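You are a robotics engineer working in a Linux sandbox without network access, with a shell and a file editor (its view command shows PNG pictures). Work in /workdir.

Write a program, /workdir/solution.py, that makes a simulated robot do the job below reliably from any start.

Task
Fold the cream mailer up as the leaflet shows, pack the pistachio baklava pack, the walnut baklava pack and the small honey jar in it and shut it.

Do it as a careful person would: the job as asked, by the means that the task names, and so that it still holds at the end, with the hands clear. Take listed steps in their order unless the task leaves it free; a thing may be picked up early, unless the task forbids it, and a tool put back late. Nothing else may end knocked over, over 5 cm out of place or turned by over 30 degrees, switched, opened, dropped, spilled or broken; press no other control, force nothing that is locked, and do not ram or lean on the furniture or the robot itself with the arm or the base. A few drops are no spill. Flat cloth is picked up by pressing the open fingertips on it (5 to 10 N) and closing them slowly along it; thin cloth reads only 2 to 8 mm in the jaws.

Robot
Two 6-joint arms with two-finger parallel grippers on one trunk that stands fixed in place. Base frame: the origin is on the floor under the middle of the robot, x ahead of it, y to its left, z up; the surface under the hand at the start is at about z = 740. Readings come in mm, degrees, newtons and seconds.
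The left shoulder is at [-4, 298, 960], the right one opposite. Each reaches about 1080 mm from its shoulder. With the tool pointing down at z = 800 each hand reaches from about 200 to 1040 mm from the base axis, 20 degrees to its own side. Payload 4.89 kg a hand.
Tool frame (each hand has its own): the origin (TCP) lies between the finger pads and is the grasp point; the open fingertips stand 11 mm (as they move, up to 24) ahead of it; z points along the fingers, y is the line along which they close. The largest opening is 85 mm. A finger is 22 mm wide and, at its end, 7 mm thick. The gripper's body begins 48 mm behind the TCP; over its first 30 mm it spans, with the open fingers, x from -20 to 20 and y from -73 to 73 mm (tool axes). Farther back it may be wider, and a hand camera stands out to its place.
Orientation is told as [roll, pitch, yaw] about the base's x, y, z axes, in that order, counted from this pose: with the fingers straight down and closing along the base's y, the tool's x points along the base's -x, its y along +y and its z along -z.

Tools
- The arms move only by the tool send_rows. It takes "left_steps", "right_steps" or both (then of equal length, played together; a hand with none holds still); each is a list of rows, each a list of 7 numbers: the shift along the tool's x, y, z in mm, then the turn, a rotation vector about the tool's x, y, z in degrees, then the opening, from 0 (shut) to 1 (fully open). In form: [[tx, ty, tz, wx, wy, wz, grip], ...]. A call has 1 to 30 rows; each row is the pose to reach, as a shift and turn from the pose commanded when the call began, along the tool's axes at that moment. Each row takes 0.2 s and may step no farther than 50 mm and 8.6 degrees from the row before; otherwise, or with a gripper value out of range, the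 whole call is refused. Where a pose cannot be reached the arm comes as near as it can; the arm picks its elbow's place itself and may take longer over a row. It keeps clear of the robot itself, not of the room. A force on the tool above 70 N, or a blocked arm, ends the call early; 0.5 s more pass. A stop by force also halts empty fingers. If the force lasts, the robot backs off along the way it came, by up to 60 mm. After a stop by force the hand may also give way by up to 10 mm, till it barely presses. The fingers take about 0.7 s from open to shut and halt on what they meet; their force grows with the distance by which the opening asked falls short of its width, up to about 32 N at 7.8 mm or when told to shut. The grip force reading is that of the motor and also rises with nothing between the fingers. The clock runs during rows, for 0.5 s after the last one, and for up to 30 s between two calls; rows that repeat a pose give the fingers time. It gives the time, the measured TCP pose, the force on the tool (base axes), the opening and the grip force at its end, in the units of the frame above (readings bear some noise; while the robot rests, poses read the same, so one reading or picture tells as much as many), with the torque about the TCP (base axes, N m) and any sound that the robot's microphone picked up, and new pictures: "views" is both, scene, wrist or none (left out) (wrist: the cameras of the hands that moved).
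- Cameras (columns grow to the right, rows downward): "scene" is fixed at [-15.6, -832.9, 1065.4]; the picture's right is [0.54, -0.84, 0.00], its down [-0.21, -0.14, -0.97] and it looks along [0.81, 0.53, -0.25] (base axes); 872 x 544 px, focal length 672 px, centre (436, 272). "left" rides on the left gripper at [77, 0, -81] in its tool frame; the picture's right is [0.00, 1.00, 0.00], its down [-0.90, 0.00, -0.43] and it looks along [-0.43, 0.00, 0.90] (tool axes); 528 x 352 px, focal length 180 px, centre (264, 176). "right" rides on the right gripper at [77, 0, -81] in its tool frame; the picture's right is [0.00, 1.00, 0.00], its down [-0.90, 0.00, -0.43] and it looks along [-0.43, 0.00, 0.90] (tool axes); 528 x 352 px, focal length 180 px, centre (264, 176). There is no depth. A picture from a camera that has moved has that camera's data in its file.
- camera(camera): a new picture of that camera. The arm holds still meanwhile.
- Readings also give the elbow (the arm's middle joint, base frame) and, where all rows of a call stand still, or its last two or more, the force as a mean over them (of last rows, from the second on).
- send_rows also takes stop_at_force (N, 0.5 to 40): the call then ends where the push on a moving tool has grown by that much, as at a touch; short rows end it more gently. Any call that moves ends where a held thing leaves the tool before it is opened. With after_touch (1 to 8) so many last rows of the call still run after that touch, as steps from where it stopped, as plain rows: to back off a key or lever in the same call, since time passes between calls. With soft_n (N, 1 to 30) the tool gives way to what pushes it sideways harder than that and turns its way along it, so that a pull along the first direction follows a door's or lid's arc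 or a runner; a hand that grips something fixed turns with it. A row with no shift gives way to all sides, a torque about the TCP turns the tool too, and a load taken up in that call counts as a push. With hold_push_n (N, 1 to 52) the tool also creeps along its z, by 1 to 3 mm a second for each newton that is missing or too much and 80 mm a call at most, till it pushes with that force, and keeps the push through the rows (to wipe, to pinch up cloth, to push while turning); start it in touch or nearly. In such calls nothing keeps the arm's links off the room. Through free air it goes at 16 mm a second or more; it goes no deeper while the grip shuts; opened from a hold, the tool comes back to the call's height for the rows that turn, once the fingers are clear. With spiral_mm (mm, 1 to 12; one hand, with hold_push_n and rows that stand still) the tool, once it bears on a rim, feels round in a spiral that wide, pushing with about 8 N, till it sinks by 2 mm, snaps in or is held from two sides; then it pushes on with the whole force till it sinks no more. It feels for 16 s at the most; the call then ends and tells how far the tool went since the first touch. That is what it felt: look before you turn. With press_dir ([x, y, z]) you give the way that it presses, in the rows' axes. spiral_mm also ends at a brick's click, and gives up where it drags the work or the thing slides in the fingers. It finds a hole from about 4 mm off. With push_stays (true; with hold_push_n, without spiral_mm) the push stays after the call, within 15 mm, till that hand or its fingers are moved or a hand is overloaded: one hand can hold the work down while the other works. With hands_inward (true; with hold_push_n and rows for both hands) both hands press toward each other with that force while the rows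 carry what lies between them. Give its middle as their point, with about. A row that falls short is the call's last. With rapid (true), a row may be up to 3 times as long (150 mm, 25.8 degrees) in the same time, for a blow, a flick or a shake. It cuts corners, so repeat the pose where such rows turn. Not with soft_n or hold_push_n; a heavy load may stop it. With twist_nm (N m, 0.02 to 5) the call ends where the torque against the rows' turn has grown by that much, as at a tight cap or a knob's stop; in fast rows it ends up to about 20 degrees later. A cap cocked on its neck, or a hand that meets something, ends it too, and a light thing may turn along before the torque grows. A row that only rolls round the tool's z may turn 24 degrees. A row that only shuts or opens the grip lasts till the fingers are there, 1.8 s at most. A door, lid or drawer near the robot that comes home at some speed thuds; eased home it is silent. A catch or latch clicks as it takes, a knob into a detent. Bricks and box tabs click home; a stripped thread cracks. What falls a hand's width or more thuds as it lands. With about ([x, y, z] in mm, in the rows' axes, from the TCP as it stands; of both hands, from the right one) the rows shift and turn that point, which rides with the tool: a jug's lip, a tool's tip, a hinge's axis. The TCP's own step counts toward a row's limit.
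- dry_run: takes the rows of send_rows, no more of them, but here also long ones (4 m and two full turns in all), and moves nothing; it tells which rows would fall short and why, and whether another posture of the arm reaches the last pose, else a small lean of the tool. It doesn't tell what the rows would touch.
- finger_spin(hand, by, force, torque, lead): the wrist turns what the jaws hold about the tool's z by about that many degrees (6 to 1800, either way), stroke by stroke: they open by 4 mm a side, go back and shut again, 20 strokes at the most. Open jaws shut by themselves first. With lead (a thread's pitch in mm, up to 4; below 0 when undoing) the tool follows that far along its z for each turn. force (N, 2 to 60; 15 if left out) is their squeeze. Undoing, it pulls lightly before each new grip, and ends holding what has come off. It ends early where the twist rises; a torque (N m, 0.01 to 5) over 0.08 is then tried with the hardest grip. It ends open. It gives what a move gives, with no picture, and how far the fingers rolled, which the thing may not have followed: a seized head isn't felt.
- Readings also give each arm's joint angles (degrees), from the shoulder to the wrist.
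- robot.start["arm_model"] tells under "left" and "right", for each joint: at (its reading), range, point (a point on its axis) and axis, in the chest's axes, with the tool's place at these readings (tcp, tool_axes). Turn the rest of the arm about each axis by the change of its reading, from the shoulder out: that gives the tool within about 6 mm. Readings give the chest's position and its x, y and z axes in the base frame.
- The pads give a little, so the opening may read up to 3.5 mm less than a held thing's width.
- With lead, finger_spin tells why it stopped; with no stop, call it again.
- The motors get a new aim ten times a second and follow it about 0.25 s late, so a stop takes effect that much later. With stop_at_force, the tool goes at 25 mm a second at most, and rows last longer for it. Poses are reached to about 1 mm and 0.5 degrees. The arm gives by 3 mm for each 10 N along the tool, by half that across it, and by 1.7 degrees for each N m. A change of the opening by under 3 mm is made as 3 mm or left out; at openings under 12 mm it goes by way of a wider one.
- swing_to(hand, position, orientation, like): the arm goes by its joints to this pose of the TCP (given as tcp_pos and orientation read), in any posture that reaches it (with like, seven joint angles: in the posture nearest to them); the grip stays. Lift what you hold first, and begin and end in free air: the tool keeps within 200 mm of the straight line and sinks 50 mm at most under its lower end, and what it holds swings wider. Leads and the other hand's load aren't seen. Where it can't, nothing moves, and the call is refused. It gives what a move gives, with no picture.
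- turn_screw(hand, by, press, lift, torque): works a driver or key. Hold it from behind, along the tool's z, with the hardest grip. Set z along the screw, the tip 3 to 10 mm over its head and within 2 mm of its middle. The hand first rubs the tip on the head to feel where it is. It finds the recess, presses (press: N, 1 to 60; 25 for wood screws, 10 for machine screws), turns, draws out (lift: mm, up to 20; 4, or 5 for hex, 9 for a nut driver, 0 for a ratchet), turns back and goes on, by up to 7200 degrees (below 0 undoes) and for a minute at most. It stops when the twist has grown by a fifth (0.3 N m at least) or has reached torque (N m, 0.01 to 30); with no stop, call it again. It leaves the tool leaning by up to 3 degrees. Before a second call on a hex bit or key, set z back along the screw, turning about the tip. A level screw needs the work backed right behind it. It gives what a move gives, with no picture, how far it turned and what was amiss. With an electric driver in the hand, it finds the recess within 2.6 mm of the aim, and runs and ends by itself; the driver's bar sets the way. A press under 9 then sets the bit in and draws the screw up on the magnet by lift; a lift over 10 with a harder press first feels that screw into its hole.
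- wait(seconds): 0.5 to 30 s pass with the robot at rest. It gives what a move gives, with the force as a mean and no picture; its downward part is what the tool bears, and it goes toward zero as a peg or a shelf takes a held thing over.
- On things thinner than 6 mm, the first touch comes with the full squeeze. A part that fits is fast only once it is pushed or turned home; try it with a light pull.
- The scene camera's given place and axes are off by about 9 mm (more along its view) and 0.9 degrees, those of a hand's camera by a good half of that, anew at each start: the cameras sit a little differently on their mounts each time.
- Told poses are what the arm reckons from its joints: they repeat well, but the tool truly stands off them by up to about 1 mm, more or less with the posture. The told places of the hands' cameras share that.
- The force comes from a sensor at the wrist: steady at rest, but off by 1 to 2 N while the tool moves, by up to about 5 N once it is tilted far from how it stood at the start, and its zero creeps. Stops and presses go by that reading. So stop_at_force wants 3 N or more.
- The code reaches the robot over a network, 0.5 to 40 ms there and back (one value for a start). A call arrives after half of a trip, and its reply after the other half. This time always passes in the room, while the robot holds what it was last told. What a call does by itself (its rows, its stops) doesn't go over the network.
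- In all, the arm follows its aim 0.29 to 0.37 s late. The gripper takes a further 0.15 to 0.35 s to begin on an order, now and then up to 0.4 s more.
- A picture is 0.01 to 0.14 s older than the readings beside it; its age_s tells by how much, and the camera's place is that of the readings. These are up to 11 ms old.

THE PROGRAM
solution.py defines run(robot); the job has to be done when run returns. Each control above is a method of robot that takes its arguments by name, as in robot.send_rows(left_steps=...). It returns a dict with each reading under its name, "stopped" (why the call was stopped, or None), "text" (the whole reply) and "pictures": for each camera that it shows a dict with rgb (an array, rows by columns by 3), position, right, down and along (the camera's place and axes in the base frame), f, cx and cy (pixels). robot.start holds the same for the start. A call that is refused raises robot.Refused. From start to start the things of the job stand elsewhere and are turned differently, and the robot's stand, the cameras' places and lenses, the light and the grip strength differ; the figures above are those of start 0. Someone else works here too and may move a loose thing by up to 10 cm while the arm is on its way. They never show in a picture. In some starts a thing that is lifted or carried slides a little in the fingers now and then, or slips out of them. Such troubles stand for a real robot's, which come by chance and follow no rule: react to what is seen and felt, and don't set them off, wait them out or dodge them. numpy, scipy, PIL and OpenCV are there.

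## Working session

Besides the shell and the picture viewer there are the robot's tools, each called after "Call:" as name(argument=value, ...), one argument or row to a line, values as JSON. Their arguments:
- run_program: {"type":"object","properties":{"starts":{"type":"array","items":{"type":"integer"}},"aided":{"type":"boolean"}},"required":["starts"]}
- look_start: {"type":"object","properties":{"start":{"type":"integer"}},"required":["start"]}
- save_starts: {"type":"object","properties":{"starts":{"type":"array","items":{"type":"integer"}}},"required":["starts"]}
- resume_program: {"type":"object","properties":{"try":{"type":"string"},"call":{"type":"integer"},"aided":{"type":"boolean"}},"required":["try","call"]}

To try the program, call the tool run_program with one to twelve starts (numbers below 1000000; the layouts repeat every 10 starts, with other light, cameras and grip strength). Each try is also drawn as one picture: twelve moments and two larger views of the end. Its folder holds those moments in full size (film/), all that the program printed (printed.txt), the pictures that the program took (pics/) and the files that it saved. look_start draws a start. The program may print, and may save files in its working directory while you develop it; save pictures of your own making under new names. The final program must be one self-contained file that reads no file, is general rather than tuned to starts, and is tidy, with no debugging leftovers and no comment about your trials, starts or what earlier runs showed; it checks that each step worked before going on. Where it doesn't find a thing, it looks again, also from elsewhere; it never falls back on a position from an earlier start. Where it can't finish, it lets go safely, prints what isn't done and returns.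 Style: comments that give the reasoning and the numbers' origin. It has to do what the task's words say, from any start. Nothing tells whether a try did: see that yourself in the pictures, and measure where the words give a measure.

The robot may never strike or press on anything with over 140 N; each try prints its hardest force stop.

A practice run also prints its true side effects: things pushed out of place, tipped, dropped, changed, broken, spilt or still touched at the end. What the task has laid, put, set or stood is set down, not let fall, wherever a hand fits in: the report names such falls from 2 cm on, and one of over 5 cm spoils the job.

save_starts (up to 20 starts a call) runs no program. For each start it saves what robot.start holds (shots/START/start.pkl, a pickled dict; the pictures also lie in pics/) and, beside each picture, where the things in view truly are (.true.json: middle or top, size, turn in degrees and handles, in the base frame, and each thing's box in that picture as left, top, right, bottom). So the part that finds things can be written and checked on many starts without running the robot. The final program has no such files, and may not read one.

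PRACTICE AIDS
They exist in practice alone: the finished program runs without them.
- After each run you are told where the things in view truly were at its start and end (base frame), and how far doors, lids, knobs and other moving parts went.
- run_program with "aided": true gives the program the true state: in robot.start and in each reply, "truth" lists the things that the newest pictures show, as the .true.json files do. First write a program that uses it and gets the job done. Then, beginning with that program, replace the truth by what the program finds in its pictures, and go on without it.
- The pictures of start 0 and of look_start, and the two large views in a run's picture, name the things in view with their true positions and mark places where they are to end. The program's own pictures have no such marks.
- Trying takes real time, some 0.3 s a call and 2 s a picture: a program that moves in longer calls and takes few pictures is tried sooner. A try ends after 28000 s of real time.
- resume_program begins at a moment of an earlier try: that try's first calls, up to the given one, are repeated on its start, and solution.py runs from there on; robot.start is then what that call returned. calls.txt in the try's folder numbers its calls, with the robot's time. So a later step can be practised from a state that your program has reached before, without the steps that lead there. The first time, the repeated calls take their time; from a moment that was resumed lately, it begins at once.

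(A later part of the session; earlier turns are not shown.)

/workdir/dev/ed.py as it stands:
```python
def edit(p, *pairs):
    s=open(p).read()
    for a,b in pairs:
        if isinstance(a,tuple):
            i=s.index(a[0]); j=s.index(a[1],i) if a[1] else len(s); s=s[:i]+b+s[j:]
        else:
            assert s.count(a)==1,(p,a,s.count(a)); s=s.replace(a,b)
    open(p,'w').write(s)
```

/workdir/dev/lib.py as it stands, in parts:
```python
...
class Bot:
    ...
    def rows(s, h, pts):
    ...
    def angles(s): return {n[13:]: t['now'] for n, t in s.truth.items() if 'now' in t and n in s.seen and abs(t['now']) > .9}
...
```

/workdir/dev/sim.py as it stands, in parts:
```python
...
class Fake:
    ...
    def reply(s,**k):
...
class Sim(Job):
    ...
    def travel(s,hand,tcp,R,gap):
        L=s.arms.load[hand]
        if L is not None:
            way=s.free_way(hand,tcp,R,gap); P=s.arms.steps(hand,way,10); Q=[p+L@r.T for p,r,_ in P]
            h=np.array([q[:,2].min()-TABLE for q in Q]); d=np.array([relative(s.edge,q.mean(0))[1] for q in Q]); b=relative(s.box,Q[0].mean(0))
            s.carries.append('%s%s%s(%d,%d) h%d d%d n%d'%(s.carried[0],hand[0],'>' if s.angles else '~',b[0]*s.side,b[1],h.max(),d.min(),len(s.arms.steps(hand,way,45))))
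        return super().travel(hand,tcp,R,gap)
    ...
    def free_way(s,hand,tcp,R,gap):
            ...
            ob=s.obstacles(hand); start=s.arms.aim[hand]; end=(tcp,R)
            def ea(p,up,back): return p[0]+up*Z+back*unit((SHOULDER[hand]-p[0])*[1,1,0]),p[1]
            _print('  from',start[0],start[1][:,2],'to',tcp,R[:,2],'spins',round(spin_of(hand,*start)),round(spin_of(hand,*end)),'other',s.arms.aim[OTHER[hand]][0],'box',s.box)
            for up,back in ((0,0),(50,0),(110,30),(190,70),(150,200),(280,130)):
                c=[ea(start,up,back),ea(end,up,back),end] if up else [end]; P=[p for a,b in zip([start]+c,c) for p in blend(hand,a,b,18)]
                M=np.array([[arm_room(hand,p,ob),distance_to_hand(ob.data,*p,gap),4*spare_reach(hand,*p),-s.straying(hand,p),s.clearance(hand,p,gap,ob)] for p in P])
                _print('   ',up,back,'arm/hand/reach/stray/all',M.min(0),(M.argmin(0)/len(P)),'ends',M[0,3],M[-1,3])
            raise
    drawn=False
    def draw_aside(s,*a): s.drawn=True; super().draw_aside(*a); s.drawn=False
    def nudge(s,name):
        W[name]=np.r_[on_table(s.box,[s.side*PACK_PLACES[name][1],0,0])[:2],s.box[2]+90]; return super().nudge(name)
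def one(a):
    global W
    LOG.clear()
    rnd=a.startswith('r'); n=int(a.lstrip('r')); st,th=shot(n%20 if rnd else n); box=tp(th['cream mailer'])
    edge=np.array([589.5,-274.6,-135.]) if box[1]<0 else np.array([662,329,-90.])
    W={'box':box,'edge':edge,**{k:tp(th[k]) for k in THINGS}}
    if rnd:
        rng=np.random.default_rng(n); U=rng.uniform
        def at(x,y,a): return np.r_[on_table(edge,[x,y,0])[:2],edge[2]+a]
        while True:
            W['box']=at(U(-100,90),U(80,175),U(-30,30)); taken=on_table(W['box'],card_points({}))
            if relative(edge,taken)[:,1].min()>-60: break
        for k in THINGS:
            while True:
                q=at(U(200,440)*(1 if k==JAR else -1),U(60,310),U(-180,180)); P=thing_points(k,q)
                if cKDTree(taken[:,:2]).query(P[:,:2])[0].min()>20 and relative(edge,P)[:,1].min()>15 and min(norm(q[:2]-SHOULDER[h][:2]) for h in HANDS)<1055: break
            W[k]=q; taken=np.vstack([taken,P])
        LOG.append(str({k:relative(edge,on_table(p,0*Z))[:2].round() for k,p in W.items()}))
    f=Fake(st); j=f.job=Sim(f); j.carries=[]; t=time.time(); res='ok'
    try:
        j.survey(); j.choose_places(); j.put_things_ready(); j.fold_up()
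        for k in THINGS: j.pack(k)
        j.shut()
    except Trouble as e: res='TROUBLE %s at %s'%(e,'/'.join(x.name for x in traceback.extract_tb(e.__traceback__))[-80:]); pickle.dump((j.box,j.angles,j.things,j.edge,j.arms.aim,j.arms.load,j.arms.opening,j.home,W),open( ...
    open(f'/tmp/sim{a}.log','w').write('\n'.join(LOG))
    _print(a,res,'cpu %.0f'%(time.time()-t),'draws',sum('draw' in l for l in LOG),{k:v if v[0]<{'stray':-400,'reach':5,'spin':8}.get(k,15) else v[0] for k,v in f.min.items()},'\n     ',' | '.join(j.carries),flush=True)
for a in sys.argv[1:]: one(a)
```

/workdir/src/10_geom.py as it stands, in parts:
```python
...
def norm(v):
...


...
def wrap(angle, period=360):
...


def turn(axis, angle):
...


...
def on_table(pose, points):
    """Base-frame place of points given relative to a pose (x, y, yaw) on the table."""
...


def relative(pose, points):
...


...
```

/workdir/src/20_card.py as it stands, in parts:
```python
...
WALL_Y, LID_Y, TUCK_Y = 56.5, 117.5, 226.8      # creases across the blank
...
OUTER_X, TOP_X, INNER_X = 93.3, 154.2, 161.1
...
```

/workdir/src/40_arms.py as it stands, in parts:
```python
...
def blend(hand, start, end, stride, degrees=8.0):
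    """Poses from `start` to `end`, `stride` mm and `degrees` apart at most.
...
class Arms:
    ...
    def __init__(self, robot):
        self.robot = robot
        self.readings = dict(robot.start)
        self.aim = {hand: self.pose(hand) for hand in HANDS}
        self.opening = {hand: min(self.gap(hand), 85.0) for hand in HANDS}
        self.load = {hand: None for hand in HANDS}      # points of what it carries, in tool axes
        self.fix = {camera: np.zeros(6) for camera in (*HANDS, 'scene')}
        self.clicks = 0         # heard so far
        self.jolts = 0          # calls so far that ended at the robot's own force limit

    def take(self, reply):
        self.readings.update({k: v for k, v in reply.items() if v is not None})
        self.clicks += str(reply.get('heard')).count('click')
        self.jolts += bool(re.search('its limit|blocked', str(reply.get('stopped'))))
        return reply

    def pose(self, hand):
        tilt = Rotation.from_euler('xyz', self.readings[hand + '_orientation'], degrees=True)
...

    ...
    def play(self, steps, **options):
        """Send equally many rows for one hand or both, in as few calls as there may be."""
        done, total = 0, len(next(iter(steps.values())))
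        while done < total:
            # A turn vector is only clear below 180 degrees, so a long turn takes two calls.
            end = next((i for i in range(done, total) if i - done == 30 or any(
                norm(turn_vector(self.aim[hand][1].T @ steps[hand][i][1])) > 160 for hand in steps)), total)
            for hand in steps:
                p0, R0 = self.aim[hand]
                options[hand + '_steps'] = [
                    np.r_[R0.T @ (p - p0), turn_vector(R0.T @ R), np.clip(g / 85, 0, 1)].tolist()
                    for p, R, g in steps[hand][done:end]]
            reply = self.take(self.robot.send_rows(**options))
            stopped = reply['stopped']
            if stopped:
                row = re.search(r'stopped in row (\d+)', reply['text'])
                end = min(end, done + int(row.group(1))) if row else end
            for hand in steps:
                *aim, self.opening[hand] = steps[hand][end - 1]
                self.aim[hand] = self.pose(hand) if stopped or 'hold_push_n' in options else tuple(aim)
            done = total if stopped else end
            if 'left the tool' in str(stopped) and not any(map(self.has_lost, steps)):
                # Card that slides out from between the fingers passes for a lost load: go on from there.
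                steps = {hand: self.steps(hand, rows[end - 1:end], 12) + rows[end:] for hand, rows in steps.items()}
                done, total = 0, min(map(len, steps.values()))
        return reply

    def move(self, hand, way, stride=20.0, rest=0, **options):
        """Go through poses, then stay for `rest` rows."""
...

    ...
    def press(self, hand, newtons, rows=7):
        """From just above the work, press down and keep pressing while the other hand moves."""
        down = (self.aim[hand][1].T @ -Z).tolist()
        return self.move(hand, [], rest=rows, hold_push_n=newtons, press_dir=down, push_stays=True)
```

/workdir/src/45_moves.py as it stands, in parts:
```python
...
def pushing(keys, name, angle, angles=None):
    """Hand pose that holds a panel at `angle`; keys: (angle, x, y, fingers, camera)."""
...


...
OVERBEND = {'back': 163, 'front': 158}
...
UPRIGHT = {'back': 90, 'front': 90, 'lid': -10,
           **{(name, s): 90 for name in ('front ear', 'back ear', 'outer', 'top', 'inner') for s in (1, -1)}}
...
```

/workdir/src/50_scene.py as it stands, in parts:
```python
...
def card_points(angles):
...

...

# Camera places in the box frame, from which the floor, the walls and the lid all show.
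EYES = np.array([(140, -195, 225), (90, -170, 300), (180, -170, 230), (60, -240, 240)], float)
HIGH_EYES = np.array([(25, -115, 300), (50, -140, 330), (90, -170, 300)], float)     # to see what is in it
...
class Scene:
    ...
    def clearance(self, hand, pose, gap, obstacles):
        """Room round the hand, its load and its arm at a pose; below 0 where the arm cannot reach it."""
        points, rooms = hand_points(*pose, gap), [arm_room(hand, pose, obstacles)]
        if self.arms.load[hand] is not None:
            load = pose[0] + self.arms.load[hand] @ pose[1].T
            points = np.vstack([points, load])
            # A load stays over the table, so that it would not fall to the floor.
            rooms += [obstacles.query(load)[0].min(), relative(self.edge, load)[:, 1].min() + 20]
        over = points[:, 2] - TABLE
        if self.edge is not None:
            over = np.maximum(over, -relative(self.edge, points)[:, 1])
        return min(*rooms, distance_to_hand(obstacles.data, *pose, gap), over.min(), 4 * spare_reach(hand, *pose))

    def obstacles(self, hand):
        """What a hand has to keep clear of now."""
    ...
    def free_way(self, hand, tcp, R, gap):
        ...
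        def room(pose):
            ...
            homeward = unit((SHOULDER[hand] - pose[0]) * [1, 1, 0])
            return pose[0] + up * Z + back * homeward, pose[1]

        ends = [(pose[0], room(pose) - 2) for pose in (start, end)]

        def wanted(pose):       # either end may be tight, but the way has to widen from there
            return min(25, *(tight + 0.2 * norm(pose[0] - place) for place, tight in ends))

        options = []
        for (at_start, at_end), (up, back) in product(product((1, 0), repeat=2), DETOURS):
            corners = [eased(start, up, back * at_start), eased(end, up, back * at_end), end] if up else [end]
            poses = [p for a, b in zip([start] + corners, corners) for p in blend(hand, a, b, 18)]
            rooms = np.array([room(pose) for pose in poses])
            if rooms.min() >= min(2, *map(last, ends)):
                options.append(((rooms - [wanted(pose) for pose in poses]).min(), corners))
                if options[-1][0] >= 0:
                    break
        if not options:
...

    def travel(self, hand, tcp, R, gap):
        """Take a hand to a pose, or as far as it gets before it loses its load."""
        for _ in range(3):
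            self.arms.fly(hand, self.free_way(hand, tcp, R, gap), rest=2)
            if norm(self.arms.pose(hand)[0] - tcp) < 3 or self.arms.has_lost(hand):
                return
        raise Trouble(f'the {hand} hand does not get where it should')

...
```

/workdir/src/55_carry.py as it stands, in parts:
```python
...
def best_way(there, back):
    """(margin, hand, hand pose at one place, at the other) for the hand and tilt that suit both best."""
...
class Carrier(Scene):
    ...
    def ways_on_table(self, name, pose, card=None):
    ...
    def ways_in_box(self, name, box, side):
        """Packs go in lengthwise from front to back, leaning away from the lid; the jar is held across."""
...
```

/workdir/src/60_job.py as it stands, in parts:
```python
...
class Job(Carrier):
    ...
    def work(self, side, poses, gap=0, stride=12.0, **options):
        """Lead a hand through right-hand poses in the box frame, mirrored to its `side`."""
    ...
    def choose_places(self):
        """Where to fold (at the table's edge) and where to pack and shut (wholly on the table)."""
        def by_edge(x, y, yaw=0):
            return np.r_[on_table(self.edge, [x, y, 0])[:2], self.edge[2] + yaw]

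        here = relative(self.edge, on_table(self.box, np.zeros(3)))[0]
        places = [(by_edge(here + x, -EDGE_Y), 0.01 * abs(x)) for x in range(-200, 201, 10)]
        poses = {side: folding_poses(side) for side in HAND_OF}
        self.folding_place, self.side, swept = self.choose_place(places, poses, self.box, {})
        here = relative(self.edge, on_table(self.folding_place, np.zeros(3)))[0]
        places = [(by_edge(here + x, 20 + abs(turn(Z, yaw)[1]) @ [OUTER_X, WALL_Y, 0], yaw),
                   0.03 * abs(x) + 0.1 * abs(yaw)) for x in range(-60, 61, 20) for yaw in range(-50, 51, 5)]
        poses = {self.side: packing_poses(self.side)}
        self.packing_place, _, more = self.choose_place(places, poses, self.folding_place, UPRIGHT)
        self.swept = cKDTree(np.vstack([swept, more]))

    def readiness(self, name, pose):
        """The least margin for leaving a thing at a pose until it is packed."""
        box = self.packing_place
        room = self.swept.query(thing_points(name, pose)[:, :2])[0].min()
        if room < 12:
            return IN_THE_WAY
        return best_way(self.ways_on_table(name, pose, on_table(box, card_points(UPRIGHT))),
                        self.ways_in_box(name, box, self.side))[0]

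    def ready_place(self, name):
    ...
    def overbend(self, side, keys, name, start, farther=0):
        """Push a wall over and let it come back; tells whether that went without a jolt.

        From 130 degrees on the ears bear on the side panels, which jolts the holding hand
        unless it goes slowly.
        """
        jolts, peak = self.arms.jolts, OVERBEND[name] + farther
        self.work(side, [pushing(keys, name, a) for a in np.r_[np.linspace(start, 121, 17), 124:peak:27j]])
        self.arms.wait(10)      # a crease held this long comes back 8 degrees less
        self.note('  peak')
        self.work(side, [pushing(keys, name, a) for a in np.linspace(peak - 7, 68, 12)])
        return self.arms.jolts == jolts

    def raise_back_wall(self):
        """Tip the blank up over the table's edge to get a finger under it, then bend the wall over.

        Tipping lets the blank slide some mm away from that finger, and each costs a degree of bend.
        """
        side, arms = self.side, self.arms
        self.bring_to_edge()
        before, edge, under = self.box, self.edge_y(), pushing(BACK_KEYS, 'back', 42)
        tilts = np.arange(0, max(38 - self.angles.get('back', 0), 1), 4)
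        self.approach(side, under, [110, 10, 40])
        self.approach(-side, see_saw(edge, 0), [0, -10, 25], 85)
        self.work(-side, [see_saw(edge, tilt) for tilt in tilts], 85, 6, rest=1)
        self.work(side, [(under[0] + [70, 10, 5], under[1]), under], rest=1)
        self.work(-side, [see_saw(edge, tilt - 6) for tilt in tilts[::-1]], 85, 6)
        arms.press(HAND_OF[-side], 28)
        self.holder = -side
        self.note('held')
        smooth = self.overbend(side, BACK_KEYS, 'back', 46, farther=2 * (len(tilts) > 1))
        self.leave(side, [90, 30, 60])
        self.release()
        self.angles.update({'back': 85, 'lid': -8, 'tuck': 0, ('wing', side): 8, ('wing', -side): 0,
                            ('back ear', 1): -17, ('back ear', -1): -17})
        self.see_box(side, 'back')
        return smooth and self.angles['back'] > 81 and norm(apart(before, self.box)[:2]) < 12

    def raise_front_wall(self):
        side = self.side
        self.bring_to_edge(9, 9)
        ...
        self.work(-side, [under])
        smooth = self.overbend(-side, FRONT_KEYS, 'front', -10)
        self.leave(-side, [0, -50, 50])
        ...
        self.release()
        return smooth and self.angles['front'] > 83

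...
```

```bash
cd /workdir && python3 - <<'EOF'
exec(open('dev/ed.py').read())
edit('src/40_arms.py',
("        self.jolts = 0          # calls so far that ended at the robot's own force limit\n",
 "        self.push = {}          # hand: the force with which it was last left pressing\n"),
("""        self.jolts += bool(re.search('its limit|blocked', str(reply.get('stopped'))))\n""", ""),
("""        done, total = 0, len(next(iter(steps.values())))
        while done < total:
""", """        done, total, jolts = 0, len(next(iter(steps.values()))), 0
        while done < total:
"""),
(("            if 'left the tool' in str(stopped) and not any", "        return reply\n\n    def move("),
'''            # Card that snaps can jolt the hand that holds it down past the robot's force limit.
            jolted = [hand for hand in self.push if hand not in steps and jolts < 2
                      and re.search(f'{hand} hand.*its limit', reply['text'])]
            for hand in jolted:
                jolts += 1
                self.aim[hand] = self.pose(hand)
                self.press(hand, self.push[hand], 9)
            # Card that slides out from between the fingers passes for a lost load. Either way, go on.
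            if jolted or 'left the tool' in str(stopped) and not any(map(self.has_lost, steps)):
                steps = {hand: self.steps(hand, rows[end - 1:end], 12) + rows[end:] for hand, rows in steps.items()}
                done, total = 0, min(map(len, steps.values()))
'''),
("        down = (self.aim[hand][1].T @ -Z).tolist()\n", "        self.push[hand] = newtons\n        down = (self.aim[hand][1].T @ -Z).tolist()\n"))
edit('src/60_job.py',
(('''        """Push a wall over and let it come back; tells''', "        self.work(side, [pushing(keys, name, a) for a in np.r_["),
'''        """Push a wall over and let it come back.

        From 130 degrees on the ears bear on the side panels, which jolts the holding hand
        unless it goes slowly.
        """
        peak = OVERBEND[name] + farther
'''),
("        return self.arms.jolts == jolts\n", ""),
("smooth = self.overbend(side, BACK", "self.overbend(side, BACK"),
("return smooth and self.angles['back']", "return self.angles['back']"),
("smooth = self.overbend(-side", "self.overbend(-side"),
("return smooth and self.angles['front']", "return self.angles['front']"))
edit('src/50_scene.py',
("""            # A load stays over the table, so that it would not fall to the floor.
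            rooms += [obstacles.query(load)[0].min(), relative(self.edge, load)[:, 1].min() + 20]
""", """            rooms.append(obstacles.query(load)[0].min() + 8)        # a load may pass closer than a hand
"""),
("""        options = []
        for (at_start, at_end), (up, back)""", """        low = arms.load[hand] is not None and self.low_way(hand, end, lambda pose: room(pose) - wanted(pose))
        if low:
            return low
        options = []
        for (at_start, at_end), (up, back)"""),
("    def travel(self, hand, tcp, R, gap):", '''    def low_way(self, hand, end, slack):
        """Poses that keep a load low and well inside the table's edge, so that a slip does no harm.

        Each of some routes is raised just where `slack` is wanting; the least risky one is taken.
        """
        start, load = self.arms.aim[hand], self.arms.load[hand]
        rise = max(end[0][2] - start[0][2], 0)
        foot = end[0] - rise * Z, end[1]
        line = foot[0] - start[0]
        across = np.cross(Z, line) / max(norm(line), 1)
        routes = [[start, foot]] + [[start, (start[0] + share * line + bow * across, end[1]), foot]
                                    for share, bow in product((0.35, 0.7), (0, 60, -60, 130, -130, 220, -220))]
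        options = []
        for corners in routes:
            poses = [p for a, b in zip(corners, corners[1:]) for p in blend(hand, a, b, 25)]
            lifts = []
            for tcp, R in poses[:-1]:
                lifts.append(next((up for up in LIFTS if slack((tcp + up * Z, R)) >= 0), None))
                if lifts[-1] is None:
                    break
            else:
                run = np.cumsum([norm(a[0] - b[0]) for a, b in zip([start] + poses, poses)])
                lifts = (np.r_[lifts, rise] - abs(run[:, None] - run)).max(1)      # ramps of 45 degrees
                poses = [(tcp + up * Z, R) for (tcp, R), up in zip(poses, lifts)]
                places = np.array([relative(self.edge, tcp + R @ load.mean(0)) for tcp, R in poses])
                # What falls may tumble about as far as it fell.
                risk = (places[:, 2] / 60) ** 2 + (np.maximum(places[:, 2] - places[:, 1], 0) / 30) ** 2
                options.append((risk.sum(), poses + [end]))
        return next((poses for _, poses in sorted(options, key=first) if min(map(slack, poses)) > -3), None)

    def travel(self, hand, tcp, R, gap):'''),
("\n# Camera places in the box frame", "LIFTS = (0, 20, 42, 55, 75, 100, 140, 190, 240)       # for a load; 42 takes it over a wall\n\n# Camera places in the box frame"))
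edit('dev/sim.py', ("n%d'%(", "n%d%s'%("), ("len(s.arms.steps(hand,way,45))))", "len(s.arms.steps(hand,way,45)),'!'*(len(way[0])==3)))"),
 ("way=s.free_way(hand,tcp,R,gap); P=","t0=time.time(); way=s.free_way(hand,tcp,R,gap); s.slow=max(s.slow,time.time()-t0); P="), ("    drawn=False","    drawn=False; slow=0"), ("'draws',","'plan %.1f'%j.slow,'draws',"))
EOF
for i in 0 1 2 3 4 5 6 7 8 9; do echo $i; done | OMP_NUM_THREADS=1 xargs -P 2 -n 1 python3 dev/sim.py | cut -c1-250
```

```text
0 ok cpu 24 plan 2.0 draws 0 {'reach': 6, 'spin': 37, 'stray': -81, 'arm-arm': 42, 'arm-hand': 52} 
      wr~(-366,118) h40 d232 n30 | pr>(-253,94) h83 d17 n15 | wr>(363,-74) h83 d102 n16 | sr>(247,-201) h83 d64 n17
1 ok cpu 27 plan 1.6 draws 0 {'reach': 9, 'spin': 38, 'stray': -131, 'arm-arm': 42, 'arm-hand': 52} 
      pr~(-257,71) h40 d169 n27 | wr~(-172,171) h60 d148 n31 | pr>(362,-76) h83 d84 n17 | wr>(437,-184) h83 d102 n20 | sr>(282,-220) h83 d66 n17
2 ok cpu 25 plan 1.9 draws 0 {'reach': 30, 'spin': 70, 'stray': -287, 'arm-arm': 42, 'arm-hand': 52} 
      pl~(-177,-110) h40 d80 n30 | sl~(344,274) h40 d91 n14 | pl>(248,57) h83 d29 n14 | wl>(-518,-40) h83 d69 n23 | sr>(363,92) h83 d52 n15
3 ok cpu 31 plan 1.7 draws 1 {'reach': 16, 'spin': 37, 'stray': -112, 'arm-arm': 42, 'arm-hand': 52} 
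      pr~(-446,59) h40 d125 n32 | wr~(-316,144) h59 d171 n32 | pr>(362,-74) h83 d84 n17 | wr>(438,-183) h83 d102 n21 | sr>(262,-167) h83 d101 n32
4 ok cpu 33 plan 1.7 draws 0 {'reach': 11, 'spin': 37, 'stray': -181, 'arm-arm': 42, 'arm-hand': 52} 
      pr~(-240,-87) h60 d106 n31 | wr~(-324,25) h40 d232 n38 | sr~(271,208) h40 d92 n7 | pr>(369,-143) h83 d84 n19 | wr>(502,-153) h83 d102 n22 | sr>(246,-164) h83 d96 n26
5 ok cpu 35 plan 1.7 draws 0 {'reach': 16, 'spin': 37, 'stray': -143, 'arm-arm': 42, 'arm-hand': 52} 
      pr~(-271,-218) h60 d72 n33 | wr~(-272,-100) h60 d177 n35 | pr>(424,-89) h83 d84 n20 | wr>(499,-198) h83 d102 n22 | sr>(284,-98) h83 d70 n26
6 ok cpu 23 plan 1.9 draws 0 {'reach': 33, 'spin': 38, 'stray': -167, 'arm-arm': 42, 'arm-hand': 52} 
      sl~(-351,188) h40 d71 n6 | pl>(519,119) h83 d51 n25 | wl>(413,65) h95 d51 n18 | sl>(-313,-3) h83 d41 n16
7 ok cpu 23 plan 1.8 draws 0 {'reach': 27, 'spin': 35, 'stray': -66, 'arm-arm': 42, 'arm-hand': 52} 
      pl>(364,-3) h83 d51 n17 | wl>(403,157) h83 d51 n20 | sl>(-257,1) h83 d41 n14
8 ok cpu 30 plan 1.4 draws 0 {'reach': 9, 'spin': 38, 'stray': -170, 'arm-arm': 42, 'arm-hand': 52} 
      pr~(-320,51) h40 d111 n29 | wr~(-191,200) h60 d252 n31 | pr>(322,-142) h83 d84 n16 | wr>(459,-108) h83 d102 n20 | sr>(315,-1) h83 d108 n16
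9 ok cpu 21 plan 1.3 draws 0 {'reach': 33, 'spin': 67, 'stray': -267, 'arm-arm': 42, 'arm-hand': 52} 
      sl~(274,-48) h40 d73 n9 | pl>(-468,47) h83 d79 n20 | wl>(-490,-156) h83 d69 n24 | sl>(214,49) h83 d18 n16
```

```bash
cd /workdir && python3 - <<'EOF'
exec(open('dev/ed.py').read())
edit('src/60_job.py',
("""        places = [(by_edge(here + x, 20 + abs(turn(Z, yaw)[1]) @ [OUTER_X, WALL_Y, 0], yaw),
                   0.03 * abs(x) + 0.1 * abs(yaw)) for x in range(-60, 61, 20) for yaw in range(-50, 51, 5)]
""", """        places = [(by_edge(here + x, inside + abs(turn(Z, yaw)[1]) @ [OUTER_X, WALL_Y, 0], yaw),
                   0.03 * abs(x) + 0.1 * abs(yaw) - 0.25 * inside)
                  for x, inside, yaw in product(range(-60, 61, 20), (20, 45), range(-50, 51, 5))]
"""),
("""        return best_way(self.ways_on_table(name, pose, on_table(box, card_points(UPRIGHT))),
                        self.ways_in_box(name, box, self.side))[0]
""", """        # It is carried round the lid's wing, and there it should not come near the table's edge.
        by_wing = on_table(box, [np.copysign(170, relative(box, on_table(pose, np.zeros(3)))[0]), -20, 0])
        return min(relative(self.edge, by_wing)[1] - 25,
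                   best_way(self.ways_on_table(name, pose, on_table(box, card_points(UPRIGHT))),
                            self.ways_in_box(name, box, self.side))[0])
"""))
edit('dev/sim.py', ("'plan %.1f'%j.slow,", "'plan %.1f'%j.slow,'side',j.side,'pack',relative(j.edge,on_table(j.packing_place,0*Z))[1].round(),round(wrap(j.packing_place[2]-j.edge[2])),"))
EOF
for i in 0 1 2 3 4 5 6 7 8 9; do echo $i; done | OMP_NUM_THREADS=1 xargs -P 2 -n 1 python3 dev/sim.py | cut -c1-270
```

```text
1 ok cpu 30 plan 1.8 side 1 pack 116.0 30 draws 0 {'reach': 9, 'spin': 38, 'stray': -131, 'arm-arm': 42, 'arm-hand': 52} 
      pr~(-257,71) h40 d169 n27 | wr~(-172,171) h60 d148 n31 | pr>(362,-76) h83 d84 n17 | wr>(437,-184) h83 d102 n20 | sr>(282,-220) h83 d66 n17
0 ok cpu 30 plan 1.8 side 1 pack 116.0 30 draws 1 {'reach': 6, 'spin': 37, 'stray': -87, 'arm-arm': 42, 'arm-hand': 52} 
      pr~(-311,-62) h40 d76 n28 | wr~(-316,62) h60 d171 n32 | pr>(361,-78) h83 d84 n17 | wr>(437,-184) h83 d102 n20 | sr>(247,-201) h83 d64 n17
2 ok cpu 26 plan 1.8 side 1 pack 130.0 -20 draws 0 {'reach': 19, 'spin': 74, 'stray': -290, 'arm-arm': 42, 'arm-hand': 52} 
      pl~(-177,-110) h40 d80 n30 | sl~(345,275) h40 d132 n13 | pl>(252,49) h83 d41 n14 | wl>(-502,-114) h83 d100 n23 | sr>(352,130) h83 d38 n17
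3 ok cpu 33 plan 1.7 side 1 pack 116.0 30 draws 1 {'reach': 16, 'spin': 37, 'stray': -112, 'arm-arm': 42, 'arm-hand': 52} 
      pr~(-446,59) h40 d125 n32 | wr~(-316,144) h59 d171 n32 | pr>(362,-74) h83 d84 n17 | wr>(438,-183) h83 d102 n21 | sr>(262,-167) h83 d101 n32
4 ok cpu 32 plan 1.7 side 1 pack 116.0 30 draws 0 {'reach': 11, 'spin': 37, 'stray': -181, 'arm-arm': 42, 'arm-hand': 52} 
      pr~(-240,-87) h60 d106 n31 | wr~(-324,25) h40 d232 n38 | sr~(271,208) h40 d92 n7 | pr>(369,-143) h83 d84 n19 | wr>(502,-153) h83 d102 n22 | sr>(246,-164) h83 d96 n26
5 ok cpu 34 plan 1.8 side 1 pack 116.0 30 draws 0 {'reach': 16, 'spin': 37, 'stray': -143, 'arm-arm': 42, 'arm-hand': 52} 
      pr~(-271,-218) h60 d72 n33 | wr~(-272,-100) h60 d177 n35 | pr>(424,-89) h83 d84 n20 | wr>(499,-198) h83 d102 n22 | sr>(284,-98) h83 d70 n26
6 ok cpu 24 plan 1.8 side -1 pack 101.0 0 draws 0 {'reach': 33, 'spin': 38, 'stray': -167, 'arm-arm': 42, 'arm-hand': 52} 
      sl~(-351,188) h40 d71 n6 | pl>(519,94) h83 d76 n25 | wl>(413,41) h83 d76 n18 | sl>(-313,-27) h83 d66 n16
7 ok cpu 24 plan 1.7 side -1 pack 101.0 0 draws 0 {'reach': 27, 'spin': 35, 'stray': -66, 'arm-arm': 42, 'arm-hand': 52} 
      pl>(364,-28) h83 d73 n17 | wl>(404,132) h83 d76 n20 | sl>(-257,-22) h83 d66 n14
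9 ok cpu 23 plan 1.2 side 1 pack 130.0 -20 draws 0 {'reach': 31, 'spin': 72, 'stray': -267, 'arm-arm': 42, 'arm-hand': 52} 
      sl~(274,-48) h40 d73 n9 | pl>(-460,-22) h83 d112 n19 | wl>(-463,-229) h83 d73 n23 | sl>(216,32) h83 d27 n16
8 ok cpu 34 plan 1.6 side 1 pack 116.0 30 draws 0 {'reach': 9, 'spin': 38, 'stray': -170, 'arm-arm': 42, 'arm-hand': 52} 
      pr~(-320,51) h40 d111 n29 | wr~(-191,200) h60 d252 n31 | pr>(322,-142) h83 d84 n16 | wr>(459,-108) h83 d102 n20 | sr>(315,-1) h83 d108 n16
```

```bash
cd /workdir && ls && wc -l src/*.py && cat dev/steps.sh
```

```text
dev
geo0.py
pics
runs
shots
solution.py
src
start0
view
   210 src/10_geom.py
    75 src/20_card.py
    24 src/25_push.py
   211 src/30_vision.py
   119 src/35_items.py
   139 src/37_folded.py
   157 src/40_arms.py
   206 src/45_moves.py
   319 src/50_scene.py
   165 src/55_carry.py
   564 src/60_job.py
    23 src/70_run.py
  2212 total
START="survey choose_places put_things_ready"
FOLD="fold_up"
PACK="j.pack(PISTACHIO) j.pack(WALNUT) j.pack(JAR)"
ALL="$START $FOLD $PACK shut"
```

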